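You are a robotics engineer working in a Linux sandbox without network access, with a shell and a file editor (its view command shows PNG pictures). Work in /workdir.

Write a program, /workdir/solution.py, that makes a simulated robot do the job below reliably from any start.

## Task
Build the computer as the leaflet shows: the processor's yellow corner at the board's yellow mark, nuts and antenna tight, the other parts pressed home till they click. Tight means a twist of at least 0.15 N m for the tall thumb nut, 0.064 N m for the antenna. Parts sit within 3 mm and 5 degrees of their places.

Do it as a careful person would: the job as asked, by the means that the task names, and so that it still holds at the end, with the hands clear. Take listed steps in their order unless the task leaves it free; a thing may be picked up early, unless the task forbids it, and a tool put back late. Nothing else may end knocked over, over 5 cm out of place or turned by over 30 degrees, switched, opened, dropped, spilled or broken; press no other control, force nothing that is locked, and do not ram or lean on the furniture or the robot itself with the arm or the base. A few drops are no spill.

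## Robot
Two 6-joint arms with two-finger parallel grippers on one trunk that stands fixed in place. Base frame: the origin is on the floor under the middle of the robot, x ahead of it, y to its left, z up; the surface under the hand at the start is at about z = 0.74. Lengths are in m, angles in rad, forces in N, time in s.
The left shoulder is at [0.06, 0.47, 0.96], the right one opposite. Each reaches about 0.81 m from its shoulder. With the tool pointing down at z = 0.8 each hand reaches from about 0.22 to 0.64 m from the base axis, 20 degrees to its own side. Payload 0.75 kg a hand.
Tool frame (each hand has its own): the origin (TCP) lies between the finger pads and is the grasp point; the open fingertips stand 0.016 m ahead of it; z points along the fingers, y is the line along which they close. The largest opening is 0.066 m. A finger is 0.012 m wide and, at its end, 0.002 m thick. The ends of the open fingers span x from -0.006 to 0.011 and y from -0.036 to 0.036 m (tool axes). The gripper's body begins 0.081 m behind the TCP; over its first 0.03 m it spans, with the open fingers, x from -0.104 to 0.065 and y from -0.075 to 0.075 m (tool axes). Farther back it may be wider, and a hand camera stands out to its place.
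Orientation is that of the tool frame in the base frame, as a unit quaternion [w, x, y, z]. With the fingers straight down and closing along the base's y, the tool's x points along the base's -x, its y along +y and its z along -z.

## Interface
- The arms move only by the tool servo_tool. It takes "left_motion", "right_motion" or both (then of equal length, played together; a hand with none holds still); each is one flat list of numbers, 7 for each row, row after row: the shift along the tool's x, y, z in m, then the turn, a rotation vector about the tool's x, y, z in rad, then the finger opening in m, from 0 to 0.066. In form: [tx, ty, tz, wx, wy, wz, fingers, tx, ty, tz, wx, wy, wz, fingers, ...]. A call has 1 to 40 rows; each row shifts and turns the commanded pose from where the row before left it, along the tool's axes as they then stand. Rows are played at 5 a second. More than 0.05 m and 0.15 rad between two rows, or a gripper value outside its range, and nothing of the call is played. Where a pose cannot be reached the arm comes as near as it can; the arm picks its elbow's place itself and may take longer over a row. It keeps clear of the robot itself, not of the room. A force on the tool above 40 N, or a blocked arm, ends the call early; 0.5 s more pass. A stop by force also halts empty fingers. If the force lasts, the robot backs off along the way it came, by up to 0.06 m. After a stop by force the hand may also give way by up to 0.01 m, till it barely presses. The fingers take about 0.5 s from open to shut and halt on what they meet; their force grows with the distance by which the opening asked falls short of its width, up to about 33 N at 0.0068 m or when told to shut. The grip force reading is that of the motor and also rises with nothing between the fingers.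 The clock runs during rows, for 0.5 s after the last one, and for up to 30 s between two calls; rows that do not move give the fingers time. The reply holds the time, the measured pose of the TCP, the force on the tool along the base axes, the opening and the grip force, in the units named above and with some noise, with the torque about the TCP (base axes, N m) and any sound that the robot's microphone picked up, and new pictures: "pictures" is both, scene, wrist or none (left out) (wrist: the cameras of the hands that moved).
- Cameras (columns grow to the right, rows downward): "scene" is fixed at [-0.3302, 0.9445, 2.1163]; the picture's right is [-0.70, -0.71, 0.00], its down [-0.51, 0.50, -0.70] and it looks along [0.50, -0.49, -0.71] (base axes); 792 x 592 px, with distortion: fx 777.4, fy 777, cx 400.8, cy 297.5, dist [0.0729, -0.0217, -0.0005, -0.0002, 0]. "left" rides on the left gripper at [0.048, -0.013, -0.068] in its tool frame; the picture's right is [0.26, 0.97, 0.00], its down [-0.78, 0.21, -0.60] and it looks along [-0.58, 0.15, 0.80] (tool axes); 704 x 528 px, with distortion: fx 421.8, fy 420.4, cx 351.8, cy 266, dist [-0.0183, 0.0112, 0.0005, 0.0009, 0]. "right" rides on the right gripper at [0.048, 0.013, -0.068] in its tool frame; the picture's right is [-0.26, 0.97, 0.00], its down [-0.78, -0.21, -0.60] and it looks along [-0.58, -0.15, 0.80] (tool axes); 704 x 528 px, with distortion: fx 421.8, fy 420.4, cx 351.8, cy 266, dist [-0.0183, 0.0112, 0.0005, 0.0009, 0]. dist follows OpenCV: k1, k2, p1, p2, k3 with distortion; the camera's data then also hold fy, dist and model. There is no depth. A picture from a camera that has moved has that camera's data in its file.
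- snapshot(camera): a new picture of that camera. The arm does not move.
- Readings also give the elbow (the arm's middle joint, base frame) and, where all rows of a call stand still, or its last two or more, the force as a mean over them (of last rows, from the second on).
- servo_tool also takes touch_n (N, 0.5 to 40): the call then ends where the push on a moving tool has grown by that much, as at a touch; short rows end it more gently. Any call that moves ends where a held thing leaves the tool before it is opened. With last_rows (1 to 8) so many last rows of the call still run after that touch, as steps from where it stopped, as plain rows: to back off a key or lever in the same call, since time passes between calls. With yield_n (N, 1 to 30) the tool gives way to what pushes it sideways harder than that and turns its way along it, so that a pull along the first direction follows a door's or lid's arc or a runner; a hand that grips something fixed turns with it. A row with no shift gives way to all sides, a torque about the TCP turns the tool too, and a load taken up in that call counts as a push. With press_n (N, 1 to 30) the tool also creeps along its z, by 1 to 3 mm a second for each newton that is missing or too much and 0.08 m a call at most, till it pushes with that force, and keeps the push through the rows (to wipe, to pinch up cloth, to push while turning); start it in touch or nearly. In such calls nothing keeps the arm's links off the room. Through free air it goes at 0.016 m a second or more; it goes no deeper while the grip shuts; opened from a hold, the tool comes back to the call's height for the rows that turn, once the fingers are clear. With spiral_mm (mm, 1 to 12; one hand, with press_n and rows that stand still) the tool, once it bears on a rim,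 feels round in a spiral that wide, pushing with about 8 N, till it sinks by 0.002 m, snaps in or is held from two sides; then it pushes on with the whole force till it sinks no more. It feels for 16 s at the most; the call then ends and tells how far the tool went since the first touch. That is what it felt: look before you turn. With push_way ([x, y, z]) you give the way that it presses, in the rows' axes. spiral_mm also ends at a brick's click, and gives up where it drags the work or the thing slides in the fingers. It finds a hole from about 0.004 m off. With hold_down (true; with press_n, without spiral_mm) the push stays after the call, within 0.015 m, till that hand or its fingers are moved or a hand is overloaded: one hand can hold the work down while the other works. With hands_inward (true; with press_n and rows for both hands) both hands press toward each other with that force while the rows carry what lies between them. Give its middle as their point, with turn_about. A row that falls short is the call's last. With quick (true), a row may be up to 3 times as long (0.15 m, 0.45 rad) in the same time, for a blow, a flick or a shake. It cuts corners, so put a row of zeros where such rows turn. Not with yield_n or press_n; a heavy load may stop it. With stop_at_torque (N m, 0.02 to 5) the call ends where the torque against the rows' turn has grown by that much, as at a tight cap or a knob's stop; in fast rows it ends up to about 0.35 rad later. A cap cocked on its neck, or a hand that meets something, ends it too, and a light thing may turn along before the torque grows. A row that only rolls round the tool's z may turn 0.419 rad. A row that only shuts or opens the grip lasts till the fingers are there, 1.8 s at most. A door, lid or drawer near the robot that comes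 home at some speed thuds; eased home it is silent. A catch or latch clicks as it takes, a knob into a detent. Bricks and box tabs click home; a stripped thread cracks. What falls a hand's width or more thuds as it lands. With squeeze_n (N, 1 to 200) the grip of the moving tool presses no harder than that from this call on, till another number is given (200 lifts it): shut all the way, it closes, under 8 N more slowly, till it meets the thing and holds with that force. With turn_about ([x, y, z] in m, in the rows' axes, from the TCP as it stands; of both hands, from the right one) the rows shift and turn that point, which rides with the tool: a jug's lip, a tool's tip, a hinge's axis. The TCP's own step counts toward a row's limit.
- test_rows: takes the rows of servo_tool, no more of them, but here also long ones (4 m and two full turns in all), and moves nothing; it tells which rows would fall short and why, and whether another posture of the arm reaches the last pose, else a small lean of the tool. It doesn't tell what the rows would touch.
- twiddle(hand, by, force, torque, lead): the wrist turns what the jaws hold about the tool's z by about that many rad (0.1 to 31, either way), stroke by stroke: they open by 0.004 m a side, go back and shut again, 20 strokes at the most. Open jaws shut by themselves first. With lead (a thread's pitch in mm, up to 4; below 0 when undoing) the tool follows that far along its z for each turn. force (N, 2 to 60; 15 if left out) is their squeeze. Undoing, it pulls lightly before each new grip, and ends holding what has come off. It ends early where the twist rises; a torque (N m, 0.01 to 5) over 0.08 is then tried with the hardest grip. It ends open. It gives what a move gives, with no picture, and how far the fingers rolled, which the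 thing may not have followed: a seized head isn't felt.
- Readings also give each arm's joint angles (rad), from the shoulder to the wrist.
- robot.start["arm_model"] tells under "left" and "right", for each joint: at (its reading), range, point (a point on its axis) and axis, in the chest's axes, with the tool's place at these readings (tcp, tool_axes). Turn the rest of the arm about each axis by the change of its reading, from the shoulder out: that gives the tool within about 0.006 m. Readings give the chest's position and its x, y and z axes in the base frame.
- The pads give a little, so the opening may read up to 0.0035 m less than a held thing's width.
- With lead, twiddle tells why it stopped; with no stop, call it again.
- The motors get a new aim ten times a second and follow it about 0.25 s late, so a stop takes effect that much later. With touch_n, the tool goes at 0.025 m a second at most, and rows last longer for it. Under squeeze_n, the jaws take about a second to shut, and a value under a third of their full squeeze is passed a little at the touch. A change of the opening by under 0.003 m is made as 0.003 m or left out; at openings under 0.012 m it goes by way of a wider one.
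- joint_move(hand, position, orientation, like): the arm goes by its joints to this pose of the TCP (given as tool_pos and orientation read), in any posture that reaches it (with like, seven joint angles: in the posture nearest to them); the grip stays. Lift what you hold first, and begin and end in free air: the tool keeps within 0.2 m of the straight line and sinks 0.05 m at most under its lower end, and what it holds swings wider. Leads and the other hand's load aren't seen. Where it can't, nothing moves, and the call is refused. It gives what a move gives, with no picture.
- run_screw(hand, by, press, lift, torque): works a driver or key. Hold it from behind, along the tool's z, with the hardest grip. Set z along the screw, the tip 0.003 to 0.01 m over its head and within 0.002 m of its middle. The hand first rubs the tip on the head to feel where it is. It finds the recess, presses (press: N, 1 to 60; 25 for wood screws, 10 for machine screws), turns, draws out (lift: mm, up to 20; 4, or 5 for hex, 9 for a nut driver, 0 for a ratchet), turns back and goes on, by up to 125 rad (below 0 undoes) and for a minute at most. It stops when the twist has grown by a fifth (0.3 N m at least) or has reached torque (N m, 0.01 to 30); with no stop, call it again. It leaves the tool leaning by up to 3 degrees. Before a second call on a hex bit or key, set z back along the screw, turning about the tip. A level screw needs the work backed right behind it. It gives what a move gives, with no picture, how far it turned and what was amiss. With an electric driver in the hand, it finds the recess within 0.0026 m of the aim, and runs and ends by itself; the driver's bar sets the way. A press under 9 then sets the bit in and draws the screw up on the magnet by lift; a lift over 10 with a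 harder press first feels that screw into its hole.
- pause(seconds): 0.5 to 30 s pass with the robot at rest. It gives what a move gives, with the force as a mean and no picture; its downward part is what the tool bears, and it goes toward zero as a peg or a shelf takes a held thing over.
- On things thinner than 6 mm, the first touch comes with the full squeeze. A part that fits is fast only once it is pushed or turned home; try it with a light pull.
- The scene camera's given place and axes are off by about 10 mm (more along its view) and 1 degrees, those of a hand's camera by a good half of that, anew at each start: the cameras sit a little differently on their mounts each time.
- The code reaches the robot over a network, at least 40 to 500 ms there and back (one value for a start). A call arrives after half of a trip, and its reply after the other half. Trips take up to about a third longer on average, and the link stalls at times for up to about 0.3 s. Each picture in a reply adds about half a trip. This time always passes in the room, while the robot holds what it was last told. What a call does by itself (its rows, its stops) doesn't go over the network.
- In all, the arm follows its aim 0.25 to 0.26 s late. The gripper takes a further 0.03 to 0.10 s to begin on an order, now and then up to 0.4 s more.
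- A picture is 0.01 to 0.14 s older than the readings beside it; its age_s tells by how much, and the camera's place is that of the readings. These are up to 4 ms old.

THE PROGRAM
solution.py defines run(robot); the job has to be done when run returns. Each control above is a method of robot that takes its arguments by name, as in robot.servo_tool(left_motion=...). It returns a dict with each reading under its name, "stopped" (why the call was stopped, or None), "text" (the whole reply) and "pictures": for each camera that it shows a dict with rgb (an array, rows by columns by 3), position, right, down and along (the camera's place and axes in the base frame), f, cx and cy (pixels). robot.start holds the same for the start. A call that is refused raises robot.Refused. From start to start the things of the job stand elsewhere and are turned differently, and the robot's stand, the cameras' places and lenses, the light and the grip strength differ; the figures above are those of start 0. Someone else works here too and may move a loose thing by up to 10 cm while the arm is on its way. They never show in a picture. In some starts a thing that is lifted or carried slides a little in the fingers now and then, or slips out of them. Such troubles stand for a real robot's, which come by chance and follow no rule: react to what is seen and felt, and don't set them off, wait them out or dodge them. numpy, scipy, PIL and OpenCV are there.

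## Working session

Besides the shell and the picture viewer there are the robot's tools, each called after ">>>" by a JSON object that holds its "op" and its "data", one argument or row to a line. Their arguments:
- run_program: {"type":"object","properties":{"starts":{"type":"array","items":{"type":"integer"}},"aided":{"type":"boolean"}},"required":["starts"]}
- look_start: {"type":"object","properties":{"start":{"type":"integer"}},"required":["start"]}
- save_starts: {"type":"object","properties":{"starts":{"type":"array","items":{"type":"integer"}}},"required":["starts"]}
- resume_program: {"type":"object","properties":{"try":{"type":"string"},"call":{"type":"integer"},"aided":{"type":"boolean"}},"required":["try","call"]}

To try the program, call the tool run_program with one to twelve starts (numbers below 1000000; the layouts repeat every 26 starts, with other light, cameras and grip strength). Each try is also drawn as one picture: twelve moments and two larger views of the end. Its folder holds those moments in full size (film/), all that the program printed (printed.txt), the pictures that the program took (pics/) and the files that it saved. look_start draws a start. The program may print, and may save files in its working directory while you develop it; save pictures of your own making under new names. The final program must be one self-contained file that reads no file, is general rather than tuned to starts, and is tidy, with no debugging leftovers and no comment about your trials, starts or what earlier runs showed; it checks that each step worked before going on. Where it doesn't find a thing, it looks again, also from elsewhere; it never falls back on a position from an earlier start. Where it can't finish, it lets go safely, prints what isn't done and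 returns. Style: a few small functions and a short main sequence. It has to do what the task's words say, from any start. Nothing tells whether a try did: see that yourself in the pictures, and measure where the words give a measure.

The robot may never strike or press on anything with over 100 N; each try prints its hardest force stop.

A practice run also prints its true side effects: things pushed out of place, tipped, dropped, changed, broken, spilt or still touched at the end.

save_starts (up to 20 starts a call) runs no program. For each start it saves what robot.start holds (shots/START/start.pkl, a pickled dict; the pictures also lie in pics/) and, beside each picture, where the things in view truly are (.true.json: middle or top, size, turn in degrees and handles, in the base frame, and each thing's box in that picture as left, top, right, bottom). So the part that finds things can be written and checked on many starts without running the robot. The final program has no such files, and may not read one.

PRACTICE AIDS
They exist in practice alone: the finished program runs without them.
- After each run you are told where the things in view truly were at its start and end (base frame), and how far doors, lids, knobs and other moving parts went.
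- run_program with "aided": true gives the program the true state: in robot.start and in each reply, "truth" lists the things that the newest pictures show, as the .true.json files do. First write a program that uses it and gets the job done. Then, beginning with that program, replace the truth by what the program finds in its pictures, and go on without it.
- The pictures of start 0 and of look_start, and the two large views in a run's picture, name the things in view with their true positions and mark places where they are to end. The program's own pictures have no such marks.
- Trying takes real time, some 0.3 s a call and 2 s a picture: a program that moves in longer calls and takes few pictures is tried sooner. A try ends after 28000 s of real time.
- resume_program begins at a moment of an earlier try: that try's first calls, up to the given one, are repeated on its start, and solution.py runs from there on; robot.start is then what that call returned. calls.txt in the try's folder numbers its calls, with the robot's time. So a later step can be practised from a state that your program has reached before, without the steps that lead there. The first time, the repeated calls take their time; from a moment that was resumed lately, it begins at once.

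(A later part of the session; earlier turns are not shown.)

```bash
cd /workdir && cat src/f_arms.py src/g_moves.py src/h_desk.py
```

```text
# ---------------------------------------------------------------- the arms

UPPER, FORE, PALM = np.array([0.05955, 0, 0.3]), 0.3, 0.1997
LIMITS = np.array([[-2.9, -1.7, 0.42, -2.9, 0.25, -2.98], [2.9, 1.2, 2.9, 2.9, 2.14, 2.98]])
LAG = np.array([[-0.7, -26, -1.5, -1, -0.5, 0], [0.7, 5, 1.5, 1, 0.5, 0]]) * 1e-3
STIFFNESS = np.array([280, 220, 450, 23, 107, 15])
OPEN = 0.066


def links(shoulder, q):
    """The tool's pose, and a point and the axis of each joint."""
    R, p, points, axes = np.eye(3), shoulder, [], []
    for axis, angle, reach in zip((Z, Y, Y, X, Y, X), q - (0, 0, np.pi / 2, 0, 0, 0), (0 * X, UPPER, FORE * X, 0 * X, 0 * X, PALM * X)):
        points.append(p)
        axes.append(R @ axis)
        R = R @ rot(axis * angle)
        p = p + R @ reach
    return pose(R @ rot(Y * np.pi / 2), p), np.array(points), np.array(axes)


def joints(shoulder, T):
    """The joint angles for a pose of the tool; those of the stretched arm where it is too far."""
    w, upper = T[:3, 3] - PALM * T[:3, 2] - shoulder, norm(UPPER)
    bend = np.arccos(np.clip((w @ w - upper ** 2 - FORE ** 2) / (2 * upper * FORE), -1, 1))
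    lean = np.arctan2(norm(w[:2]), w[2]) - np.arctan2(FORE * np.sin(bend), upper + FORE * np.cos(bend))
    waist, crook = np.arctan2(w[1], w[0]), np.arctan2(UPPER[0], UPPER[2])
    M = (rot(Z * waist) @ rot(Y * (lean + bend - np.pi / 2))).T @ T[:3, :3] @ rot(-Y * np.pi / 2)
    return np.array([waist, lean - crook, bend + crook, np.arctan2(M[1, 0], -M[2, 0]), np.arccos(np.clip(M[0, 0], -1, 1)),
                     np.arctan2(M[0, 1], M[0, 2])])


def pointing(heading, tilt=0.0):
    """A tool that points down, leaning by `tilt` toward `heading`, with its camera on the side away from there."""
    return turn(Z, heading) @ turn(Y, np.pi - tilt)


def camera_pose(picture):
    axes = np.array([picture["right"], picture["down"], picture["along"]]).T
    return pose(Rotation.from_matrix(axes).as_matrix(), picture["position"])


class Arm(Body):
    """`q` are the joint readings, `errors` what they are off by, and `lag` how far the command is ahead of them."""

    def __init__(self, world, side):
        self.stand = Body(world, side)
        self.stand.put(None, np.eye(4), spread(1.5, 0.02))
        super().__init__(world, side, hand(OPEN))
        start, self.sign = world.robot.start, 1 if side == "left" else -1
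        self.shoulder = np.add(start["chest position"], start["arm_model"][side]["point"][1])
        self.errors, self.lag, self.q, self.gap, self.grip = np.zeros(6), LAG.mean(0), None, OPEN, OPEN
        self.put(self.stand, np.eye(4), np.diag([1, 1, 1, 3.5, 2.5, 3.5]) * DEG)
        self.read(start)
        self.camera = Body(world, side)
        self.camera.put(self, inv(self.pose()) @ camera_pose(start["pictures"][side]), spread(4, 0.5))

    def read(self, reply):
        q = np.array(reply[self.name + "_joint angles"])[[0, 1, 3, 4, 5, 6]] * np.where([1, 0, 0, 1, 0, 1], -self.sign, 1)
        T = links(self.shoulder, q)[0]
        q = q + np.linalg.pinv(self.rates(q)[:3]) @ apply(inv(T), reply[self.name + "_tool_pos"])
        if self.q is not None:
            self.loosen(np.eye(6) * 0.05 * DEG * np.sqrt(np.abs(q - self.q).max()))
        self.q, self.force = q, np.array(reply[self.name + "_ft_force"])
        if abs(reply[self.name + "_finger_gap"] - self.gap) > 0.15 * MM:
            self.gap = reply[self.name + "_finger_gap"]
            self.shape = Shape(hand(self.gap))

    def rates(self, q):
        """The tool's twist, in its own axes, for a turn of each joint."""
        T, points, axes = links(self.shoulder, q)
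        return np.c_[np.cross(axes, T[:3, 3] - points) @ T[:3, :3], axes @ T[:3, :3]].T

    def pose(self, q=None):
        return self.stand.local @ links(self.shoulder, (self.q if q is None else q) + self.errors)[0]

    def jacobian(self):
        J = adjoint(inv(self.pose()) @ self.stand.local) @ self.stand.jacobian()
        J[:, self.slots] = self.rates(self.q + self.errors)
        return J

    def correct(self, change):
        self.errors = self.errors + change

    def angles(self, T):
        return joints(self.shoulder, inv(self.stand.local) @ T) - self.errors

    def reaches(self, T, spare=0.0):
        q = self.angles(T)
        return bool(np.all((q > LIMITS[0] + spare) & (q < LIMITS[1] - spare)))

    def play(self, path=(), rest=0, wiggle=0.0, touching=False, **options):
        """Commands the joint angles of a path one after another, then stands still for `rest` rows.

        The robot leaves out tiny changes of its aim; a wiggle of the wrist makes it take them up.
        """
        aims, q = [self.q + self.lag, *path], self.q
        if wiggle:
            aims += [aims[-1] + np.eye(6)[5] * wiggle, aims[-1]]
        poses = [links(self.shoulder, aim)[0] for aim in aims]
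        steps = [twist_of(inv(a) @ b) for a, b in zip(poses, poses[1:])] + [np.zeros(6)] * rest
        for aim in aims:
            q = np.clip(q, aim - LAG[1], aim - LAG[0])
        for first in range(0, len(steps), 40):
            rows = [float(v) for step in steps[first:first + 40] for v in (*step, self.grip)]
            reply = self.world.call("servo_tool", **{self.name + "_motion": rows}, **options)
            if reply["stopped"]:
                self.lag = np.zeros(6)
                return reply
        self.lag = aims[-1] - (self.q if touching or not len(path) else q)
        return reply

    def rows_to(self, stops, pace=0.04, load=0.0):
        """The commands that lead through stops (joint angles), each joint ahead by what its friction and load cost."""
        path, q, aim = [], self.q, self.q + self.lag
        for stop in stops:
            goal = stop + load + np.where(np.abs(stop - q) < 0.001, np.clip(aim - q, *LAG), np.where(stop > q, LAG[1], LAG[0]))
            poses = [links(self.shoulder, aim + (goal - aim) * k / 8)[0] for k in range(9)]
            longest = max(np.max(norm(twist_of(inv(a) @ b).reshape(2, 3), axis=1) / (pace, 0.135)) for a, b in zip(poses, poses[1:]))
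            path += list(np.linspace(aim, goal, int(8 * longest) + 2)[1:])
            q, aim = stop, goal
        return path

    def line(self, target, spacing):
        T = self.pose()
        step = twist_of(inv(T) @ target)
        count = int(norm(step[:3]) / spacing) + 1
        return [self.angles(moved(T, step * k / count)) for k in range(1, count + 1)]

    def glide(self, target, pace=0.012, **options):
        """Moves the tool along a straight line."""
        return self.play(self.rows_to(self.line(target, pace), 1.5 * pace), **options)

    def bear(self, target, force=0.0, point=(0, 0, 0), pace=3 * MM, **options):
        """Heads for a pose against whatever is in the way, pushing down on `point` (tool axes) with a further force."""
        push = -force * self.pose()[2, :3]
        load = self.rates(self.q).T @ np.r_[push, np.cross(point, push)] / STIFFNESS
        self.loosen(np.eye(6) * 0.03 * DEG)
        return self.play(self.rows_to([self.angles(target)], pace, load), rest=3, touching=True, **options)

    def steer(self, target, point=(0, 0, 0), within=0.5 * MM, slack=1.5 * MM, tries=4):
        """Brings `point` (tool axes) to its place at the target pose, level `within` and in height within `slack`."""
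        for _ in range(tries):
            T = self.pose()
            there = apply(T, point)
            weigh = np.diag(1 / np.r_[within, within, slack, [0.8 * DEG, 0.8 * DEG, 0.6 * DEG]])
            error = weigh @ np.r_[apply(target, point) - there, rotvec(target @ inv(T))]
            DEBUG_STEER(self, error / np.diag(weigh))
            if norm(error) < 1.2:
                return True
            J = weigh @ adjoint(shift(*-there) @ T) @ self.rates(self.q + self.errors)
            change = np.linalg.lstsq(J * (1, 0, 1, 1, 1, 1), error, rcond=1e-6)[0]
            if norm(J @ change - error) > 0.7:
                change = np.linalg.lstsq(J, error, rcond=1e-6)[0]
            self.play(self.rows_to([self.q + change * (0.6 if norm(error) < 3 else 0.9)]), wiggle=0.04)
        return False

    def roll(self, angle, step=0.4, **options):
        """Turns the last joint alone to that angle."""
        aim = self.q + self.lag
        return self.play(np.linspace(aim, np.r_[aim[:5], angle], int(abs(angle - aim[5]) / step) + 2)[1:], **options)

    def fingers(self, gap, **options):
        self.grip = float(np.clip(gap, 0, OPEN))
        return self.play(rest=3, **options)


# ---------------------------------------------------------------- getting about

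def outline(shape, spacing=9 * MM):
    """Points along a shape's edges, no two of them in the same small cell."""
    count = np.int32(norm(shape.edges[:, 1] - shape.edges[:, 0], axis=1) / spacing) + 2
    points = np.concatenate([np.linspace(a, b, n) for (a, b), n in zip(shape.edges, count)])
    return points[np.unique(np.round(points / (spacing / 2)), axis=0, return_index=True)[1]]


def bulk(arm, q, count=14):
    """Points on the line from the elbow by the wrist to the hand."""
    T, points, _ = links(arm.shoulder, q + arm.errors)
    return np.r_[np.linspace(points[2], points[4], count), np.linspace(points[4], apply(T, (0, 0, -0.1)), 4)]


class Clearance:
    """Tells how much room an arm's hand, and what it holds, would have at other joint angles."""

    def __init__(self, arm, without=(), gap=None):
        self.arm, self.other = arm, arm.world.other(arm)
        self.shape = arm.whole() if gap is None else Shape(hand(gap))
        self.points = outline(self.shape)
        self.scene = arm.world.scene([*arm.family(), *without])

    def __call__(self, q):
        T = self.arm.pose(q)
        points = apply(T, self.points)
        apart = norm(bulk(self.arm, q)[:, None] - bulk(self.other, self.other.q), axis=2).min() - 0.11
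        least = min(points[:, 2].min() - TABLE_Z, apart, 0.04)
        for shape, place in self.scene:
            mine = apply(inv(place), points)
            near = np.all((mine > shape.low - least) & (mine < shape.high + least), 1) if least > 0 else ()
            if np.any(near):
                least = min(least, shape.distance(mine[near]).min(), self.shape.distance(apply(inv(T) @ place, shape.corners)).min())
        return least


def raised(arm, q, height):
    """Joint angles with the tool at least that high, drawn toward the shoulder as far as that needs."""
    T = arm.pose(q)
    T[2, 3] = max(T[2, 3], height)
    for _ in range(40):
        if arm.angles(T)[2] > min(q[2] - 0.01, 0.5):
            break
        T[:2, 3] -= 0.01 * (T[:2, 3] - PALM * T[:2, 2] - arm.shoulder[:2])
    return arm.angles(T)


def travel(arm, target, margin=0.028):
    """Goes to a pose in free air, over the lowest route that leaves room."""
    room, start, goal = Clearance(arm), arm.q, arm.angles(target)
    ends, routes = (room(start), room(goal)), []
    for height in np.r_[0, np.arange(0.86, 1.13, 0.04)]:
        stops, spare = [start, raised(arm, start, height), raised(arm, goal, height), goal], []
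        for a, b in zip(stops, stops[1:]):
            for q in np.linspace(a, b, int(np.abs(b - a).max() / 0.06) + 2)[1:]:
                away = [norm(arm.pose(q)[:3, 3] - arm.pose(end)[:3, 3]) for end in (start, goal)]
                spare.append(room(q) - min(margin, *(0.7 * e + 0.2 * d for e, d in zip(ends, away))))
        routes.append((min(spare), stops))
        if min(spare) > 0:
            break
    spare, stops = max(routes, key=lambda route: route[0])
    DEBUG_SAY(arm.name, "travel", target[:3, 3], "spare", spare, len(routes))
    return arm.play(arm.rows_to([b for a, b in zip(stops, stops[1:]) if norm(b - a) > 1e-4] or [goal], 0.04), rest=1)


def park(arm):
    place = shift(0.3, 0.46 * arm.sign, 1.02) @ pointing(0)
    if norm((place - arm.pose())[:3, 3]) > 0.03:
        travel(arm, place)


def viewpoint(arm, point, way, distance, roll=0.0):
    """The tool's pose that shows a point, above the fingers in the picture, from that far along the unit vector `way`."""
    ray = arm.camera.local[:3, :3] @ (0, -0.3, 1) / norm((0, -0.3, 1))
    heading, tilt = np.arctan2(-way[1], -way[0]), np.arccos(way[2])
    R = pointing(heading, tilt)[:3, :3] @ rot(Z * roll) @ rot(np.cross(ray, Z) * np.arccos(ray[2]) / norm(ray[:2]))
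    return pose(R, point + way * distance - R @ arm.camera.local[:3, 3])


def direction(heading, elevation):
    return np.array([np.cos(heading) * np.cos(elevation), np.sin(heading) * np.cos(elevation), np.sin(elevation)])


def lookouts(arm, point, distances, elevations):
    """Poses of the tool, within reach and with room round them, whose camera shows a point."""
    room, home = Clearance(arm), np.arctan2(*(arm.shoulder - point)[1::-1])
    for distance, elevation, swing, roll in itertools.product(distances, elevations, (0, 30, -30, 60, -60), (0, 80, -80)):
        T = viewpoint(arm, point, direction(home + swing * DEG, elevation * DEG), distance, roll * DEG)
        if T[0, 3] > 0.2 and arm.reaches(T, 0.12) and room(arm.angles(T)) > 0.035:
            yield T


def watch(arm, body, place):
    """Brings an arm's camera to where it shows much of a body that will be at `place`, and of the board."""
    desk = arm.world
    view, scene = copy.copy(desk.lenses[arm.camera]), [(body.shape, place)] + desk.scene([body, arm])

    def worth(T):
        view.T = T @ arm.camera.local
        edges = Edges(view, scene + [(arm.shape, T)], 8.0)
        return np.sqrt(abs(np.linalg.det(edges.across.T @ edges.across)))

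    poses = list(lookouts(arm, place[:3, 3] + Z * 0.01, (0.2, 0.28), (30, 48)))
    DEBUG_SAY("watch", len(poses))
    if poses:
        travel(arm, max(poses, key=worth))


# ---------------------------------------------------------------- the desk and what is on it

class Failed(Exception):
    pass


class Lost(Failed):
    """A thing is not where it was thought to be."""

    def __init__(self, thing):
        super().__init__("I have lost the " + thing.name)
        self.thing = thing


class Thing(Body):
    """Something on the table that `arm` deals with, gripped `height` mm over its foot; it looks the same `turns` ways round."""

    def __init__(self, desk, name, solids, arm, turns=2, height=5):
        super().__init__(desk, name, solids)
        self.arm, self.turns, self.home = arm, turns, None
        self.height = height * MM
        self.section = np.concatenate([s.corners for s in solids if s.corners[:, 2].max() > self.height - 3 * MM])
        self.width = np.ptp(self.section, axis=0)[:2].min()

    def root(self):
        """The rack or board that it stands in, or else itself."""
        return self.parent if isinstance(self.parent, Thing) else self

    def doubts(self):
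        if self.parent is self.arm:
            slight, slid = spread(np.array([4, 2, 4]), np.array([4, 7, 4])) / 10, spread(np.array([4, 0.5, 5]), np.array([1.5, 9, 1.5]))
            return [adjoint(inv(self.local)) @ doubt for doubt in (slight, slid)]
        return [planar(0.4, 0.2), planar(10, 5)] if self.parent is self.world.top else [spread(0.4, 0.7), spread(2.5, 4)]


class Part(Thing):
    """It goes to `seat` on the board, `depth` mm into it, where it clicks, lies loose or is screwed on with `twist`."""

    def __init__(self, desk, name, solids, arm, seat, depth, height, turns=2, rack=None, rest=(0, 0, 0), twist=0.0, clicks=True):
        super().__init__(desk, name, solids, arm, turns, height)
        self.seat, self.depth = shift(*np.multiply(seat[:3], MM)) @ turn(Z, seat[3] * DEG), depth * MM
        self.twist, self.clicks, self.done = twist, clicks and not twist, False
        if rack:
            self.put(rack, shift(*np.multiply(rest[:3], MM)) @ turn(Z, rest[3] * DEG), spread(0.3, 0.4))


def kit(desk):
    """The racks, and the parts in the order of the leaflet."""
    left, right = desk.arms
    racks = chip_rack, sticks, drives, plugs, cards = [
        Thing(desk, "processor stand", pedestal(), left, 1), Thing(desk, "memory rack", memory_rack(), left, 1),
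        Thing(desk, "drive rack", drive_rack(), right), Thing(desk, "holder", holder(), right, 1), Thing(desk, "card rack", card_rack(), right, 1)]
    parts = [Part(desk, "processor", processor(), left, (0, 0, 22.8, 0), 3, 3, 1, chip_rack, (0, 0, 16, 0), clicks=False),
             Part(desk, "cooler", cooler(), left, (0, 0, 29, 0), 14, 14, clicks=False),
             *[Part(desk, "thumb nut", nut(), left, (x, 0, 33, 0), 10, 27, 0, twist=0.15) for x in (STUD, -STUD)],
             Part(desk, "fan", fan(), left, (0, 0, 57, 0), 1, 4, 4)]
    for name, colour, slot_y, rack_y in (("white", WHITE, -58, -19), ("white", WHITE, 58, 57), ("red", RED, -81, -57), ("red", RED, 81, 19)):
        parts.append(Part(desk, name + " memory stick", memory(colour), left, (-2, slot_y, PCB, 0), 7, 21, 2, sticks, (0, rack_y, 5, 0)))
    parts += [Part(desk, "drive", drive(), right, (19.9, -151.4 + 15.5 * s, 10.6, 0), 22.3, 78, 2, drives, (0, 24 * s, 4, 0)) for s in (1, -1)]
    parts += [Part(desk, "flash stick", flash(), right, (-80.1, -155, 11, 0), 12, 32, 2, plugs, (0, 30, 4, 0)),
              Part(desk, "heat sink", heat_sink(), right, (-122, -96.1, PCB, 0), 2.6, 5),
              Part(desk, "antenna", antenna(), right, (-140.1, -155, 21, 0), 7, 40, 0, plugs, (0, -30, 15, 0), twist=0.064),
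              Part(desk, "graphics card", graphics_card(), right, (-90, 20, PCB, 0), 7, 52, 1, cards, (26, 0, 5, 0)),
              Part(desk, "sound card", sound_card(), right, (-150, 35, PCB, 0), 7, 32, 1, cards, (-36, 0, 5, 0))]
    return racks, parts


class Desk(World):
    def __init__(self, robot):
        super().__init__()
        self.robot, self.arms, self.gains, self.lenses, self.clicked = robot, [], {}, {}, False
        self.top = Body(self, "table")
        self.top.put(None, np.eye(4), adjoint(on_table(0.5, 0, 0)) @ spread(np.array([0, 0, 0.7]), np.array([0.05, 0.05, 0])))
        Body(self, "robot", [box((-300, 150), 600, (600, 775), DARK, False)]).put(None, np.eye(4), spread(0, 0))
        self.arms = self.left, self.right = Arm(self, "left"), Arm(self, "right")
        self.board = Thing(self, "board", board(), self.left, 1)
        self.racks, self.parts = kit(self)
        self.chip_stand, self.holder = self.racks[0], self.racks[3]

    def other(self, arm):
        return self.right if arm is self.left else self.left

    def call(self, name, **arguments):
        reply = getattr(self.robot, name)(**arguments)
        for arm in self.arms:
            arm.read(reply)
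        self.clicked |= any(line.startswith("heard") and ("snap" in line or "click" in line) for line in reply["text"].splitlines())
        DEBUG_CALL(self, name, arguments, reply)
        for part in self.parts:
            if part.parent is part.arm and part.arm.gap < max(part.width - 0.006, 0.002):
                raise Lost(part)
        return reply

    def standing(self):
        return [b for b in self.bodies if b.parent is self.top and b.known()]

    def view(self, arm, reply=None):
        """A picture of an arm's camera, in colours scaled so that the table shows its usual one."""
        camera, reply = arm.camera, reply or arm.play(rest=1, pictures="wrist")
        picture = reply["pictures"][camera.name]
        view = View(picture, camera.pose(), self.gains.get(camera, 1.0), camera)
        if camera not in self.gains:
            pixels = np.stack(np.meshgrid(*[np.arange(4, n, 8) for n in view.size]), -1).reshape(-1, 2)
            x, y, _ = view.ground(pixels, 0).T
            colours = view.rgb[pixels[:, 1], pixels[:, 0]][(x > 0.2) & (x < 0.8) & (np.abs(y) < 0.65)]
            colours = colours[colours.sum(1) > 0.7 * np.percentile(colours.sum(1), 85)]
            self.gains[camera] = np.array(TABLE) / np.median(colours, 0)
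            view.rgb *= np.float32(self.gains[camera])
        self.lenses[camera] = view
        return view
```

```bash
cd /workdir && cat src/i_finding.py src/j_taking.py
```

```text
# ---------------------------------------------------------------- finding things

def look(arm, *bodies):
    """Fits bodies to a new picture of the arm's camera; gives the fit of the last."""
    view = arm.world.view(arm)
    return [arm.world.fit(view, body) for body in bodies][-1]


def apart(shape, T, other, place):
    """The gap between the footprints of two shapes; below zero where they overlap."""
    gaps = []
    for a, b, between in ((shape, other, inv(T) @ place), (other, shape, inv(place) @ T)):
        corners = apply(between, b.corners)[:, :2]
        gaps += [*(corners.min(0) - a.high[:2]), *(a.low[:2] - corners.max(0))]
    return max(gaps)


def elbow_room(thing, T):
    return min([apart(thing.shape, T, b.shape, b.pose()) for b in thing.world.standing() if b is not thing], default=1.0)


def yellow_corner(view, chip):
    """The quarter turns that bring the processor's yellow corner to where a picture shows it."""
    quarters = [turn(Z, k * np.pi / 2) for k in range(4)]
    marks = np.array([apply(inv(view.camera.pose()) @ chip.pose() @ T, np.array([-11.5, 11.5, 6]) * MM) for T in quarters])
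    DEBUG_SAY("yellow", view.sample(view.pixels(marks), 1.0) @ (1, 1, -2))
    return quarters[np.argmax(view.sample(view.pixels(marks), 1.0) @ (1, 1, -2))]


def recognise(view, thing):
    """Searches a whole picture for a thing, by its colours and then by its edges."""
    desk, shape, trials = thing.world, thing.whole(), []
    view.T = view.camera.pose()
    scene, doubt = desk.scene(), planar(30 if thing is desk.board else 8, 8)
    for score, T in spot(view, shape, np.arange(0, 360 / (thing.turns or 360), 15) * DEG, scene, 4):
        if score > 0.5 and elbow_room(thing, T) > -0.012 and Edges(view, [(shape, T)] + scene).count > 0.7 * Edges(view, [(shape, T)], margin=-300).count:
            thing.put(desk.top, T, doubt)
            trials.append((desk.measure(view, thing, spread(0, 0))[0], score, T))
    DEBUG_SAY("recognise", thing.name, [(round(a, 2), round(float(b), 2), T[:2, 3], round(yaw_of(T) / DEG)) for a, b, T in trials])
    share, score, T = max(trials, key=lambda trial: trial[0] + trial[1], default=(0, 0, None))
    thing.put(desk.top, T, doubt)
    if share < 0.55 or share + score < 1.25 or not desk.fit(view, thing, [spread(0, 0)]):
        thing.local = None
    elif thing is desk.chip_stand:
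        thing.put(desk.top, thing.local @ yellow_corner(view, desk.parts[0]), doubt)
        desk.fit(view, thing)
    thing.home = thing.local


def overviews(arm, points):
    """Takes pictures of these places on the table from high up, then again from other angles, and fits what is known."""
    for distance, elevation, skip in ((0.36, 65, 0), (0.3, 55, 3), (0.3, 75, 5)):
        for x, y in points:
            poses = list(lookouts(arm, np.array([x, y, TABLE_Z]), [distance, distance - 0.04], [elevation, elevation - 12]))
            if poses:
                travel(arm, poses[skip % len(poses)])
                view = arm.world.view(arm)
                for thing in arm.world.standing():
                    arm.world.fit(view, thing, [planar(0.4, 0.2)], 0.55)
                yield view


def find(arm, things, points):
    for thing in things:
        thing.local = None
    for view in overviews(arm, points):
        for thing in things:
            if not thing.known():
                recognise(view, thing)
        if all(thing.known() for thing in things):
            return
    raise Failed("I cannot find the " + ", ".join(thing.name for thing in things if not thing.known()))


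def find_again(thing):
    x, y = thing.pose()[:2, 3]
    find(thing.arm, [thing], [(x, y), (x - 0.08, y + 0.05), (x + 0.06, y - 0.05)])


def survey(desk):
    """Learns how the cameras sit from the fingers, what the joints are off by from the board, and where everything stands."""
    for arm in desk.arms:
        desk.fit(desk.view(arm, desk.robot.start), arm)
        park(arm)
        arm.fingers(0.025)
        look(arm, arm)
        arm.fingers(OPEN)
    find(desk.left, [desk.board], [(0.55, 0.08), (0.45, 0.0), (0.65, 0.1)])
    for arm in desk.arms:
        list(itertools.islice(overviews(arm, [apply(desk.board.pose(), (-0.06, -0.03, 0))[:2]]), 3))
        things = [t for t in desk.racks + desk.parts if t.arm is arm and t.root() is t]
        points = [(0.45, 0.3), (0.68, 0.3), (0.58, 0.48), (0.35, 0.15)]
        find(arm, sorted(things, key=lambda thing: -thing.width), [(x, y * arm.sign) for x, y in points])
        park(arm)


# ---------------------------------------------------------------- taking and moving things

TIP = np.array([3.6, 0, 17.6]) * MM


def pinch(point, heading, lean):
    """The tool's pose with the lowest corner of its fingertips at a point."""
    return shift(*point) @ shift(z=5 * MM * abs(np.sin(lean))) @ pointing(heading, lean) @ shift(*-TIP)


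def up(T, height):
    return shift(z=height) @ T


def hang(part, parent, doubt):
    part.put(parent, inv(parent.pose()) @ part.pose(), doubt)


def grips(thing, at_end=False):
    """The poses of the tool, in a thing's frame, that hold it across its narrow way, with their lean."""
    for heading in np.arange(0, 360, 90 if thing.turns else 30) * DEG:
        along, across, _ = (thing.section @ rot(Z * heading)).T
        if np.ptp(across) < thing.width + MM:
            point = rot(Z * heading) @ ((along.min() + 7 * MM) * at_end, (across.min() + across.max()) / 2, thing.height)
            for lean in np.arange(-35, 66, 5) * DEG:
                yield pinch(point, heading, lean) @ shift(TIP[0] * (not thing.turns)), lean


def seats(part):
    count = part.turns or 12
    return [part.seat @ turn(Z, 2 * np.pi * k / count) for k in range(count)]


def strain(arm, T, lift):
    """Grows as the arm nears the ends of its joints at a pose or over it; infinite beyond them."""
    q = np.array([arm.angles(T), arm.angles(up(T, lift))])
    spare = np.minimum(q - LIMITS[0], LIMITS[1] - q).min(0)
    return np.sum(np.maximum(0, 1 - spare / 0.6) ** 2) + 0.05 * abs(q[0, 5]) if spare.min() > 0 else np.inf


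def plan(part):
    """The best grip and seat with which the arm has reach and room at both ends, or None."""
    arm, board, options = part.arm, part.world.board, []
    for grip, lean in grips(part):
        cost = strain(arm, part.pose() @ grip, 0.06) + lean ** 2
        options += [(cost + strain(arm, board.pose() @ seat @ grip, 0.05), grip, seat) for seat in seats(part) if cost < np.inf]
    room = options and Clearance(arm, [part], min(OPEN, part.width + 0.012))
    for cost, grip, seat in sorted(options, key=lambda option: option[0]):
        if cost < np.inf and min(room(arm.angles(T @ grip)) for T in (part.pose(), board.pose() @ seat)) > -2 * MM:
            return grip, seat


def reach_for(thing, grip, opening):
    """Brings the open fingers round a thing, to the pose `grip` in its frame, looking on the way."""
    arm, root = thing.arm, thing.root()
    tip = apply(thing.pose() @ grip, TIP)[2]
    rise = apply(thing.pose(), thing.shape.high)[2] - tip
    arm.grip = OPEN
    travel(arm, up(thing.pose() @ grip, apply(root.pose(), root.whole().high)[2] - tip + 0.03))
    if look(arm, root) < 0.45:
        raise Lost(root)
    arm.grip = min(OPEN, opening)
    arm.glide(up(thing.pose() @ grip, rise + 0.008))
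    if not look(arm, root):
        raise Lost(root)
    arm.steer(up(thing.pose() @ grip, rise + 0.006), TIP, 1.0 * MM, 3 * MM)
    arm.glide(up(thing.pose() @ grip, 1 * MM), 0.006)
    arm.steer(thing.pose() @ grip, TIP, 0.8 * MM, 0.7 * MM)
    DEBUG_SAY("at grip", show(inv(thing.pose() @ grip) @ arm.pose()))


def shut_on(thing, width):
    thing.arm.fingers(0)
    thing.arm.play(rest=2)
    st("shut", thing.arm)
    if not -0.0045 < thing.arm.gap - width < 0.003 or thing.arm.gap < 0.002:
        raise Failed("the fingers have missed the " + thing.name)


def pick(part, grip):
    arm = part.arm
    reach_for(part, grip, part.width + 0.018)
    shut_on(part, part.width)
    held = moved(grip, twist_of(inv(part.pose() @ grip) @ arm.pose()) * (1, 0, 1, 0, 1, 0))
    part.put(arm, inv(held), adjoint(held) @ spread(np.array([1.0, 0.5, 1.0]), np.array([1, 1.5, 1])))
    arm.glide(up(arm.pose(), 0.04), 0.005)
    before = part.local
    share = look(arm, part)
    DEBUG_SAY("in hand", share, show(inv(before) @ part.local), "grip", show(inv(grip) @ inv(part.local)))


def drag(thing, hold, goal):
    """Takes a thing along over the table, the tool at `hold` in its frame; the command runs ahead till it follows."""
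    arm, target = thing.arm, goal @ hold
    way = (target - arm.pose())[:3, 3]
    for _ in range(25):
        step = twist_of(inv(arm.pose()) @ target)
        if (target - arm.pose())[:3, 3] @ way < 0.006 * norm(way) and abs(yaw_of(target @ inv(arm.pose()))) < 4 * DEG:
            break
        step[:3] /= max(1, norm(step[:3]) / 0.025)
        step[3:] /= max(1, norm(step[3:]) / 0.15)
        ahead = moved(arm.pose(), step)
        ahead[2, 3] = target[2, 3]
        aim = arm.q + arm.lag
        arm.play(np.linspace(aim, aim + arm.angles(ahead) - arm.q, 6)[1:], rest=1, touching=True)
        st("drag", arm)
    arm.bear(arm.pose())
    there = arm.pose() @ inv(hold)
    thing.put(thing.world.top, on_table(*there[:2, 3], yaw_of(there)), planar(4, 3))


def slide(thing, handle, goal, grip, width, skew=0.0):
    """Draws a thing to a goal by a handle; fingers that come `skew` to the handle turn it as they shut."""
    arm, point = thing.arm, apply(grip, TIP)
    reach_for(handle, shift(*point) @ turn(Z, skew) @ shift(*-point) @ grip, width + 0.018 + 0.04 * abs(skew))
    shut_on(handle, width)
    drag(thing, inv(thing.pose()) @ handle.pose() @ grip, goal)
    arm.fingers(width + 0.014)
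    arm.glide(up(arm.pose(), thing.whole().high[2] - point[2] + 0.02))
    if not look(arm, thing):
        raise Lost(thing)
    DEBUG_SAY("slid", thing.name, show(inv(goal) @ thing.pose()), "from home", show(inv(thing.home) @ thing.pose()))


def move(thing, goal):
    """Slides a light thing to a goal, by the best hold on it or on the nearest card in it."""
    arm, options = thing.arm, []
    handle = thing if thing.width < OPEN else thing.family()[-1]
    for (grip, lean), cost in [(grip, 0.3 * at_end) for at_end in (0, 1) for grip in grips(handle, at_end)]:
        point = apply(grip, TIP)
        cost += lean ** 2 + strain(arm, goal @ inv(thing.pose()) @ handle.pose() @ grip, 0.05)
        for skew in np.array([0, 10, -10, 16, -16, 25, -25]) * DEG if cost < np.inf else ():
            T = handle.pose() @ shift(*point) @ turn(Z, skew) @ shift(*-point) @ grip
            options.append((cost + strain(arm, T, 0.05) + 6 * skew ** 2, T, grip, skew))
    for cost, T, grip, skew in sorted(options, key=lambda option: option[0]):
        if cost < np.inf and Clearance(arm, gap=min(OPEN, handle.width + 0.018 + 0.04 * abs(skew)))(arm.angles(T)) > 1.5 * MM:
            DEBUG_SAY("move", thing.name, cost, show(grip @ turn(Y, np.pi)), skew / DEG, show(inv(thing.home) @ goal))
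            return slide(thing, handle, goal, grip, handle.width, skew)
    raise Failed("I cannot get hold of the " + thing.name)


def astray(thing, T):
    """How far a pose is from a thing's home; 1 is as far as it may be left."""
    return np.hypot(norm((T - thing.home)[:2, 3]) / 0.04, wrap(yaw_of(T) - yaw_of(thing.home)) / (25 * DEG))


def places(thing, xs, ys, angles):
    """Poses round a thing's home that it can slide to without meeting others, the nearest first."""
    start = thing.pose()
    least = min(0.008, elbow_room(thing, start) - 0.002)
    goals = [shift(x, y) @ thing.home @ turn(Z, angle * DEG) for x, y, angle in itertools.product(xs, ys, angles)]
    for goal in sorted(goals, key=lambda T: astray(thing, T)):
        if all(elbow_room(thing, moved(start, twist_of(inv(start) @ goal) * k / 6)) > least for k in range(1, 7)):
            yield goal


def bring_near(part):
    """Slides a part, or its rack, to where the arm can take it; with its last part a rack goes back as far as it can."""
    root = part.root()

    def within_reach(T):
        here, root.local = root.local, shift(0.01) @ T
        found = plan(part)
        root.local = here
        return found

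    if plan(part) and not (root.family()[1:] == [part] and root is not part.world.holder and astray(root, root.pose()) > 1):
        return
    goals = places(root, np.arange(0, -0.09, -0.02), (0, 0.03 * part.arm.sign), range(-60, 61, 6))
    goal = next(filter(within_reach, goals), None)
    if goal is not None:
        move(root, goal)


def draw_board(desk):
    """Pulls the board, by the rib of its long card slot, till the hands can point straight down at its seats."""
    board, holder = desk.board, desk.holder
    for pull in np.arange(0, 0.3, 0.01):
        goal = shift(-pull) @ board.pose()
        if all(part.arm.angles(up(goal @ part.seat, 0.085) @ pointing(0))[2] > 0.72 for part in desk.parts if part.twist or part.name == "heat sink"):
            break
    if pull < 0.015:
        return
    swept = Shape([box((board.shape.low[0] / MM - 10, (board.shape.high[0] + pull) / MM), np.array([board.shape.low[1], board.shape.high[1]]) / MM, (0, 1), TRAY)])
    if apart(swept, goal, holder.shape, holder.pose()) < 0.006:
        aside = places(holder, (0, -0.03, 0.03), np.arange(0, -0.2, -0.01), (0, 20, -20))
        move(holder, next((T for T in aside if apart(swept, goal, holder.shape, T) > 0.012 and T[0, 3] > 0.25), holder.pose()))
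        park(desk.right)
    slide(board, board, goal, pinch((-0.09, -0.021, (PCB + 1.5) * MM), -np.pi / 2, 0.5), 0.009)


def put_back(desk):
    """Where the holder had to make way for the board, pushes the board home with the fingertips and slides the holder after it."""
    arm, board, holder = desk.left, desk.board, desk.holder
    if astray(holder, holder.pose()) < 1:
        return
    touch = pinch((board.shape.low[0] - 0.003, -0.032, 1.5 * MM), 0, 0.45)
    arm.grip = OPEN
    travel(arm, board.pose() @ shift(-0.012, 0, 0.05) @ touch)
    look(arm, board)
    arm.glide(board.pose() @ shift(-0.012, 0, 0.003) @ touch, 0.006)
    arm.steer(board.pose() @ shift(-0.008) @ touch, TIP, 2 * MM, MM)
    drag(board, touch, board.home)
    arm.glide(shift(-0.03, 0, 0.05) @ arm.pose())
    look(arm, board)
    park(arm)
    move(holder, next(places(holder, (0, -0.01, -0.02), (0, -0.01, -0.02), [0]), holder.pose()))
```

```bash
cd /workdir && cat src/k_fitting.py src/l_main.py dev/debug.py dev/make.py dev/ims.py dev/pics.py dev/ed.py
```

```text
# ---------------------------------------------------------------- putting parts in

PITCH, FRICTION = 1 * MM, 0.06


def over(part, seat, height):
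    """The tool's pose with the part that far over its seat."""
    return up(part.world.board.pose() @ seat, height) @ inv(part.local)


def offset(part, seat):
    return inv(part.world.board.pose() @ seat) @ part.pose()


def inspect(part, seat):
    """Looks at a part and the board with both hands' cameras; gives the part's height over its seat."""
    desk = part.world
    before = offset(part, seat)
    near = [arm for arm in (part.arm, desk.other(part.arm)) if norm((arm.camera.pose() - part.pose())[:3, 3]) < 0.35]
    shares = [look(arm, desk.board, part) for arm in near]
    DEBUG_SEEN(part, seat, before, shares)
    if not any(shares):
        raise Failed("I have lost sight of the " + part.name)
    return offset(part, seat)[2, 3]


def inside(part, seat):
    """Tells whether a part that was set down has gone below the rim of its seat."""
    height, aside = inspect(part, seat), norm(offset(part, seat)[:2, 3])
    if part.depth > 4 * MM:
        return height < part.depth - 1.5 * MM
    return height < part.depth - 1.2 * MM or part.clicks and aside < 0.8 * MM or part.world.clicked


def enter(part, seat, attempt):
    """Lines the held part up with its seat and lowers it in; where it lands on the rim, feels for the way in."""
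    arm, foot = part.arm, part.local[:3, 3]
    arm.glide(over(part, seat, part.depth + 0.004), 0.006)
    for height in (2.5 * MM, 1.5 * MM):
        inspect(part, seat)
        arm.steer(over(part, seat, part.depth + height), foot, 0.35 * MM, 0.8 * MM)
    arm.bear(over(part, seat, max(0, part.depth - 5 * MM)), 3, foot)
    if inside(part, seat):
        return True
    if norm(offset(part, seat)[:2, 3]) > 2 * MM or not attempt and not part.clicks:
        return False
    arm.play(rest=10, press_n=9, spiral_mm=2 + attempt / 3, push_way=[float(v) for v in -arm.pose()[2, :3]])
    return inside(part, seat)


def press(part, seat):
    """Pushes a part down its seat, and harder and harder till it clicks; tells whether it is home."""
    arm, foot = part.arm, part.local[:3, 3]
    for _ in range(6):
        if offset(part, seat)[2, 3] > 7 * MM:
            arm.bear(over(part, seat, offset(part, seat)[2, 3] - 5 * MM), 4, foot)
            inspect(part, seat)
    for force in (5, 11, 17, 22, 27, 32) if part.clicks else [5]:
        if not part.world.clicked:
            arm.bear(over(part, seat, 0), force, foot)
            st("press %d" % force, arm)
    return part.world.clicked if part.clicks else inspect(part, seat) < 1.5 * MM


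def regrip(arm, part, seat, height):
    """Opens, winds the wrist back and grips a screwed part again, round its axis."""
    arm.bear(arm.pose())
    arm.fingers(part.width + 0.01)
    arm.roll(-2.7, rest=1)
    top = arm.world.board.pose() @ seat @ shift(z=height + part.height + TIP[2]) @ pointing(0)
    arm.steer(top @ turn(Z, yaw_of(inv(top) @ arm.pose())) @ shift(-MM), TIP * Z, 0.6 * MM, MM)
    arm.fingers(0)


def tighten(arm, twist):
    """Turns on in small steps; tells whether the wrist felt more than that twist."""
    felt = [0.0]
    while len(felt) < 12 and sorted(felt + [0.0])[-2] < 1.4 * twist + FRICTION:
        reply = arm.roll(arm.q[5] + arm.lag[5] + 0.45 * twist, rest=3, touching=True)
        felt.append(-links(arm.shoulder, arm.q)[0][:3, 2] @ reply[arm.name + "_torque"])
    DEBUG_SAY("twists", np.round(felt, 2), arm.gap)
    return sorted(felt)[-2] > twist + FRICTION


def screw(part, seat):
    """Runs a part down its thread, stroke by stroke, until the wrist feels the twist that it needs."""
    arm, height, stalled = part.arm, offset(part, seat)[2, 3], False
    park(arm.world.other(arm))
    hang(part, arm.world.board, spread(1, 1))
    for _ in range(20):
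        regrip(arm, part, seat, height)
        start, reply = arm.q[5], arm.roll(2.7, stop_at_torque=0.7 * part.twist, rest=1)
        height = max(0.0, height - (arm.q[5] - start) / (2 * np.pi) * PITCH)
        DEBUG_SAY("stroke", arm.q[5] - start, height, arm.gap, true_of(arm.world, part)[:1])
        if reply["stopped"] and stalled and arm.q[5] - start < 2 and tighten(arm, part.twist):
            part.put(arm.world.board, seat, spread(0.5, 0.5))
            return True
        stalled = bool(reply["stopped"])
    raise Failed("the " + part.name + " does not get tight")


def let_go(part):
    arm = part.arm
    arm.bear(arm.pose())
    hang(part, arm.world.board, spread(0.7, 1))
    arm.fingers(min(OPEN, part.width + 0.012))
    arm.glide(up(arm.pose(), part.shape.high[2] - part.height + 0.02))


def mount(part, seat):
    arm, desk = part.arm, part.world
    travel(arm, over(part, seat, part.depth + 0.025))
    watch(desk.other(arm), part, up(desk.board.pose() @ seat, part.depth))
    inspect(part, seat)
    desk.clicked = False
    if not any(enter(part, seat, attempt) and (screw if part.twist else press)(part, seat) for attempt in range(7)):
        raise Failed("the " + part.name + " does not go in")
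    let_go(part)
    inspect(part, seat)
    park(desk.other(arm))


# ---------------------------------------------------------------- the job

def install(part):
    bring_near(part)
    found = plan(part)
    if not found:
        raise Failed("I cannot reach the " + part.name)
    grip, seat = found
    DEBUG_SAY("plan", show(grip @ turn(Y, np.pi)), yaw_of(seat) / DEG, *[part.arm.angles(T @ grip).round(2) for T in (part.pose(), part.world.board.pose() @ seat)])
    pick(part, grip)
    DEBUG_KEEP(part.world, "picked", part, seat)
    mount(part, seat)
    part.done = True
    DEBUG_KEEP(part.world, "placed", part, seat)


def withdraw(arm):
    arm.bear(arm.pose())
    arm.fingers(min(OPEN, arm.gap + 0.014))
    arm.glide(up(arm.pose(), 0.06))


def persist(desk, step, *arguments):
    """Does a step; after a mishap, gets the hands clear, looks again and starts the step anew."""
    for tries_left in (2, 1, 0):
        try:
            return step(*arguments)
        except Failed as mishap:
            DEBUG_TELL("mishap", mishap)
            if not tries_left or any(part.parent in desk.arms for part in desk.parts):
                raise
            for arm in desk.arms:
                withdraw(arm)
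            if isinstance(mishap, Lost):
                find_again(mishap.thing)


def build(desk):
    for part in desk.parts:
        if not part.done:
            DEBUG_SAY("=====", part.name)
            park(desk.other(part.arm))
            persist(desk, install, part)
    park(desk.right)
    persist(desk, put_back, desk)
    park(desk.right)


def run(robot):
    desk = Desk(robot)
    survey(desk)
    DEBUG_KEEP(desk, "surveyed")
    persist(desk, draw_board, desk)
    DEBUG_KEEP(desk, "drawn")
    build(desk)
import pickle, time, traceback
np.set_printoptions(precision=3, suppress=True, linewidth=200)
def F(x): return x
import builtins
def print(*a):
    with open('say.txt','a') as f: builtins.print(*a,file=f)
def tell(*a): print(*a);builtins.print(*a)
class DBG: calls=0; log=[]; fits=[]; steer=False; fit=True; t0=time.process_time(); shots=0; clock=0; say=True; truth={}
def DEBUG_SAY(*a):
    if DBG.say: print('   .',*[round(float(x),4) if isinstance(x,(float,np.floating)) else x for x in a])
def DEBUG_STEER(arm,e):
    if DBG.steer: print('   steer',(e[:3]*1e3).round(1),(e[3:]/DEG).round(1),((arm.q-getattr(arm,'q0',arm.q))*1e3).round(),(arm.lag*1e3).round());arm.q0=arm.q
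def DEBUG_CALL(desk,name,args,reply):
    DBG.calls+=1;DBG.clock=reply.get('clock');DBG.shots+=len(reply.get('pictures') or {})
    known=('clock','left_','right_','left joints','right joints','chest')
    extra=[l for l in reply['text'].split('\n') if l and not l.startswith(known)]
    DBG.truth.update({(x['name'],tuple(x['centre'])):(DBG.calls,x) for x in things(reply)});extra=[l for l in extra if not l.startswith(('truth','stops so far')) and l!='heard: fake click' and l!=reply['stopped']]
    if extra or reply['stopped']: print('  !',DBG.calls,name,{k:v for k,v in args.items() if 'motion' not in k},reply['stopped'],extra)
    DBG.log.append(dict(n=DBG.calls,name=name,args=args,r={k:v for k,v in reply.items() if k!='pictures'},q=[a.q for a in desk.arms],lag=[a.lag for a in desk.arms],err=[a.errors for a in desk.arms]))
def DEBUG(view,scene,body,share,count,u):
    if not hasattr(view,'n'): view.n=DBG.calls
    if DBG.fit: print('   .','fit',view.n,view.camera.name,body.name,round(share,2),count,'u',round(norm(u),1),(twist_of(inv(body.pose())@scene[0][1])/np.repeat([MM,DEG],3)).round(1))
    DBG.fits.append(dict(n=view.n,cam=view.camera.name,name=body.name,T=view.T,B=scene[0][1],share=share,count=count))
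    if getattr(DBG,'draw',True):
        im=np.clip(view.rgb[...,::-1],0,255).astype(np.uint8).copy();e=Edges(view,scene,5,1500)
        if e.count:
            px,_=e.flow(view,inv(view.T)@scene[0][1]);d,g=e.match(view,px,2.5)
            for p,dd,gg in zip(px,d,g): cv2.circle(im,tuple(int(v) for v in np.round(p*16)),12,(0,255,255) if gg>.4 and abs(dd)<.8 else (255,0,255) if gg>.4 else (0,0,255),-1,cv2.LINE_AA,4)
        cv2.putText(im,f'{view.n} {view.camera.name} {body.name} {share:.2f} {count}',(4,520),0,.6,(0,255,0),2)
        cv2.imwrite(f'f{view.n:04d}_{len(DBG.fits):03d}_{body.name.replace(" ","_")}.jpg',im,[1,88])
def dump(): pickle.dump(dict(log=DBG.log,fits=DBG.fits),open('log.pkl','wb'));tell('calls',DBG.calls,'pictures',DBG.shots,'clock',DBG.clock,'cpu',round(time.process_time()-DBG.t0))
def keep(desk,tag=''):
    B=desk.bodies;plain=lambda v:v is None or isinstance(v,(int,float,bool,np.ndarray,np.floating))
    skip=('section','seat','depth','height','width','turns','sign','twist','clicks')
    st=dict(start=DBG.start,calls=DBG.calls,cov=desk.cov,gains={B.index(k):v for k,v in desk.gains.items()},
      bodies=[(b.parent and B.index(b.parent),{k:v for k,v in vars(b).items() if plain(v) and k not in skip and k not in('parent','shape')}) for b in B])
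    pickle.dump(st,open(f'k{DBG.calls}.pkl','wb'));print('== kept',DBG.calls,tag,'t',DBG.clock)
def restore(robot):
    import base64,zlib,types
    st=pickle.loads(zlib.decompress(base64.b85decode(STATE)));DBG.start=st['start'];DBG.calls=st['calls']+(st['calls']==62)
    desk=Desk(types.SimpleNamespace(start=st['start']));desk.robot=robot;B=desk.bodies;desk.cov=st['cov'];desk.gains={B[k]:v for k,v in st['gains'].items()}
    for b,(p,d) in zip(B,st['bodies']): b.parent=None if p is None else B[p];vars(b).update(d)
    for a in desk.arms: a.shape=Shape(hand(a.gap));desk.lenses[a.camera]=View({**st['start']['pictures'][a.name],'rgb':np.zeros((528,704,3))},np.eye(4))
    return desk
def begin(robot):
    DBG.start={**{k:v for k,v in robot.start.items() if k!='truth'},'pictures':{c:{k:v for k,v in p.items() if k!='rgb'} for c,p in robot.start['pictures'].items()}}
def show(T): return (twist_of(T)/np.repeat([MM,DEG],3)).round(1)
def st(tag,arm): print(tag,'#',DBG.calls,'p',(arm.pose()[:3,3]*1e3).round(1),'lag',(arm.lag*1e3).round(),'F',arm.force,'gap',round(arm.gap*1e3,1))
def DEBUG_SNAP(r): DBG.calls+=1;return r
def things(r):
    t=r.get('truth') or [];return t['things'] if isinstance(t,dict) else t
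def true_of(desk,part):
    c=apply(part.pose(),(part.shape.low+part.shape.high)/2);g=[x for n,x in DBG.truth.values() if part.name.split()[-1] in x['name'] and n>=DBG.calls-1]
    if not g: return '',''
    x=min(g,key=lambda x:norm(c-x['centre']));return 'true z %.0f'%(x['foot_top_z'][0]*1e3-740),((c-x['centre'])*1e3).round(1),x['tilt']
def DEBUG_SEEN(part,seat,before,shares): print('  >',DBG.calls,show(before),show(offset(part,seat)),np.round(shares,2),'F',part.arm.force,*true_of(part.world,part))
def DEBUG_KEEP(desk,tag,part=None,seat=None):
    if part: part.goal=seat
    keep(desk,tag+' '+(part.name if part else ''))
def census(desk,truth):
    out=[]
    for p in desk.parts:
        if not p.known(): out.append(p.name[:4]+':?');continue
        c=apply(p.pose(),(p.shape.low+p.shape.high)/2);x=min([x for x in truth if p.name in x['name']] or truth,key=lambda x:norm(c-x['centre']))
        out.append('%.0f/%.0f'%(norm((c-x['centre'])[:2])*1e3,wrap(yaw_of(p.pose())-(x['yaw']+90)*DEG,2*np.pi/(p.turns or 360))/DEG))
    return ' '.join(out)
def DEBUG_TELL(*a): tell(DBG.calls,*a)
"make.py [experiment.py ...] [state.pkl]: writes solution.py from src, the debug hooks and an experiment"
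import sys,os,base64,zlib
src=''.join(open('/workdir/src/'+f).read() for f in sorted(os.listdir('/workdir/src')) if f.endswith('.py'))
a=src.index('# ----')
src=src[:a]+open('/workdir/dev/debug.py').read()+src[a:]+'\nSTATE=None\n'
for f in sys.argv[1:]: src+='\nSTATE=%r\n'%base64.b85encode(zlib.compress(open(f,'rb').read())) if f.endswith('.pkl') else '\n'+open(f).read()
src+='''
_run=run
def run(robot):
    try:
        if not STATE: begin(robot)
        _run(robot)
    except Exception: print(traceback.format_exc());tell(traceback.format_exc()[-300:])
    finally: dump()
'''
open('/workdir/solution.py','w').write(src)
"ims.py run n1 n2 ... : tiles the last fit overlay of each call"
import sys,glob,cv2,numpy as np
d=glob.glob(f'/workdir/runs/{int(sys.argv[1]):03d}*')[0];ims=[]
for a in sys.argv[2:]:
    n,*w=a.split(':');f=sorted(glob.glob(f'{d}/f{int(n):04d}_*{w[0] if w else ""}*.jpg'));ims.append(cv2.imread(f[-1]))
c=min(len(ims),2 if len(ims)==4 else 3);H=max(i.shape[0] for i in ims);W=max(i.shape[1] for i in ims);S=np.zeros((H*((len(ims)+c-1)//c),W*c,3),np.uint8)
for k,i in enumerate(ims): S[k//c*H:k//c*H+i.shape[0],k%c*W:k%c*W+i.shape[1]]=i
cv2.imwrite('/workdir/dev/s.png',S if c<3 else cv2.resize(S,None,fx=.85,fy=.85,interpolation=cv2.INTER_AREA))
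"pics.py run crop(x0,y0,x1,y1) scale idx... : tiles raw pictures (indices into the sorted list, may be negative)"
import sys,glob,cv2,numpy as np
d=glob.glob(f'/workdir/runs/{int(sys.argv[1]):03d}*')[0];F=sorted(glob.glob(d+'/pics/*.png'),key=lambda f:int(f.split('/')[-1].split('_')[0]));x0,y0,x1,y1=map(int,sys.argv[2].split(','));s=float(sys.argv[3]);ims=[]
for i in sys.argv[4:]:
    im=cv2.resize(np.uint8(255*(cv2.imread(F[int(i)])[y0:y1,x0:x1]/255.)**.65),None,fx=s,fy=s,interpolation=cv2.INTER_CUBIC);cv2.putText(im,F[int(i)].split('/')[-1],(3,15),0,.5,(0,255,0),1);ims.append(im)
H=max(i.shape[0] for i in ims);W=max(i.shape[1] for i in ims);c=min(len(ims),max(1,1600//W));S=np.zeros((H*((len(ims)+c-1)//c),W*c,3),np.uint8)
for k,i in enumerate(ims): S[k//c*H:k//c*H+i.shape[0],k%c*W:k%c*W+i.shape[1]]=i
cv2.imwrite('/workdir/dev/s.png',S)
def sub(f,a,b):
    import glob
    f=glob.glob('/workdir/src/'+f+'*')[0];s=open(f).read();assert a in s,(f,a);open(f,'w').write(s.replace(a,b,1))
def between(f,a,b,new):
    import glob
    f=glob.glob('/workdir/src/'+f+'*')[0];s=open(f).read();i=s.index(a);j=s.index(b,i+1) if b else len(s);open(f,'w').write(s[:i]+new+s[j:])
```

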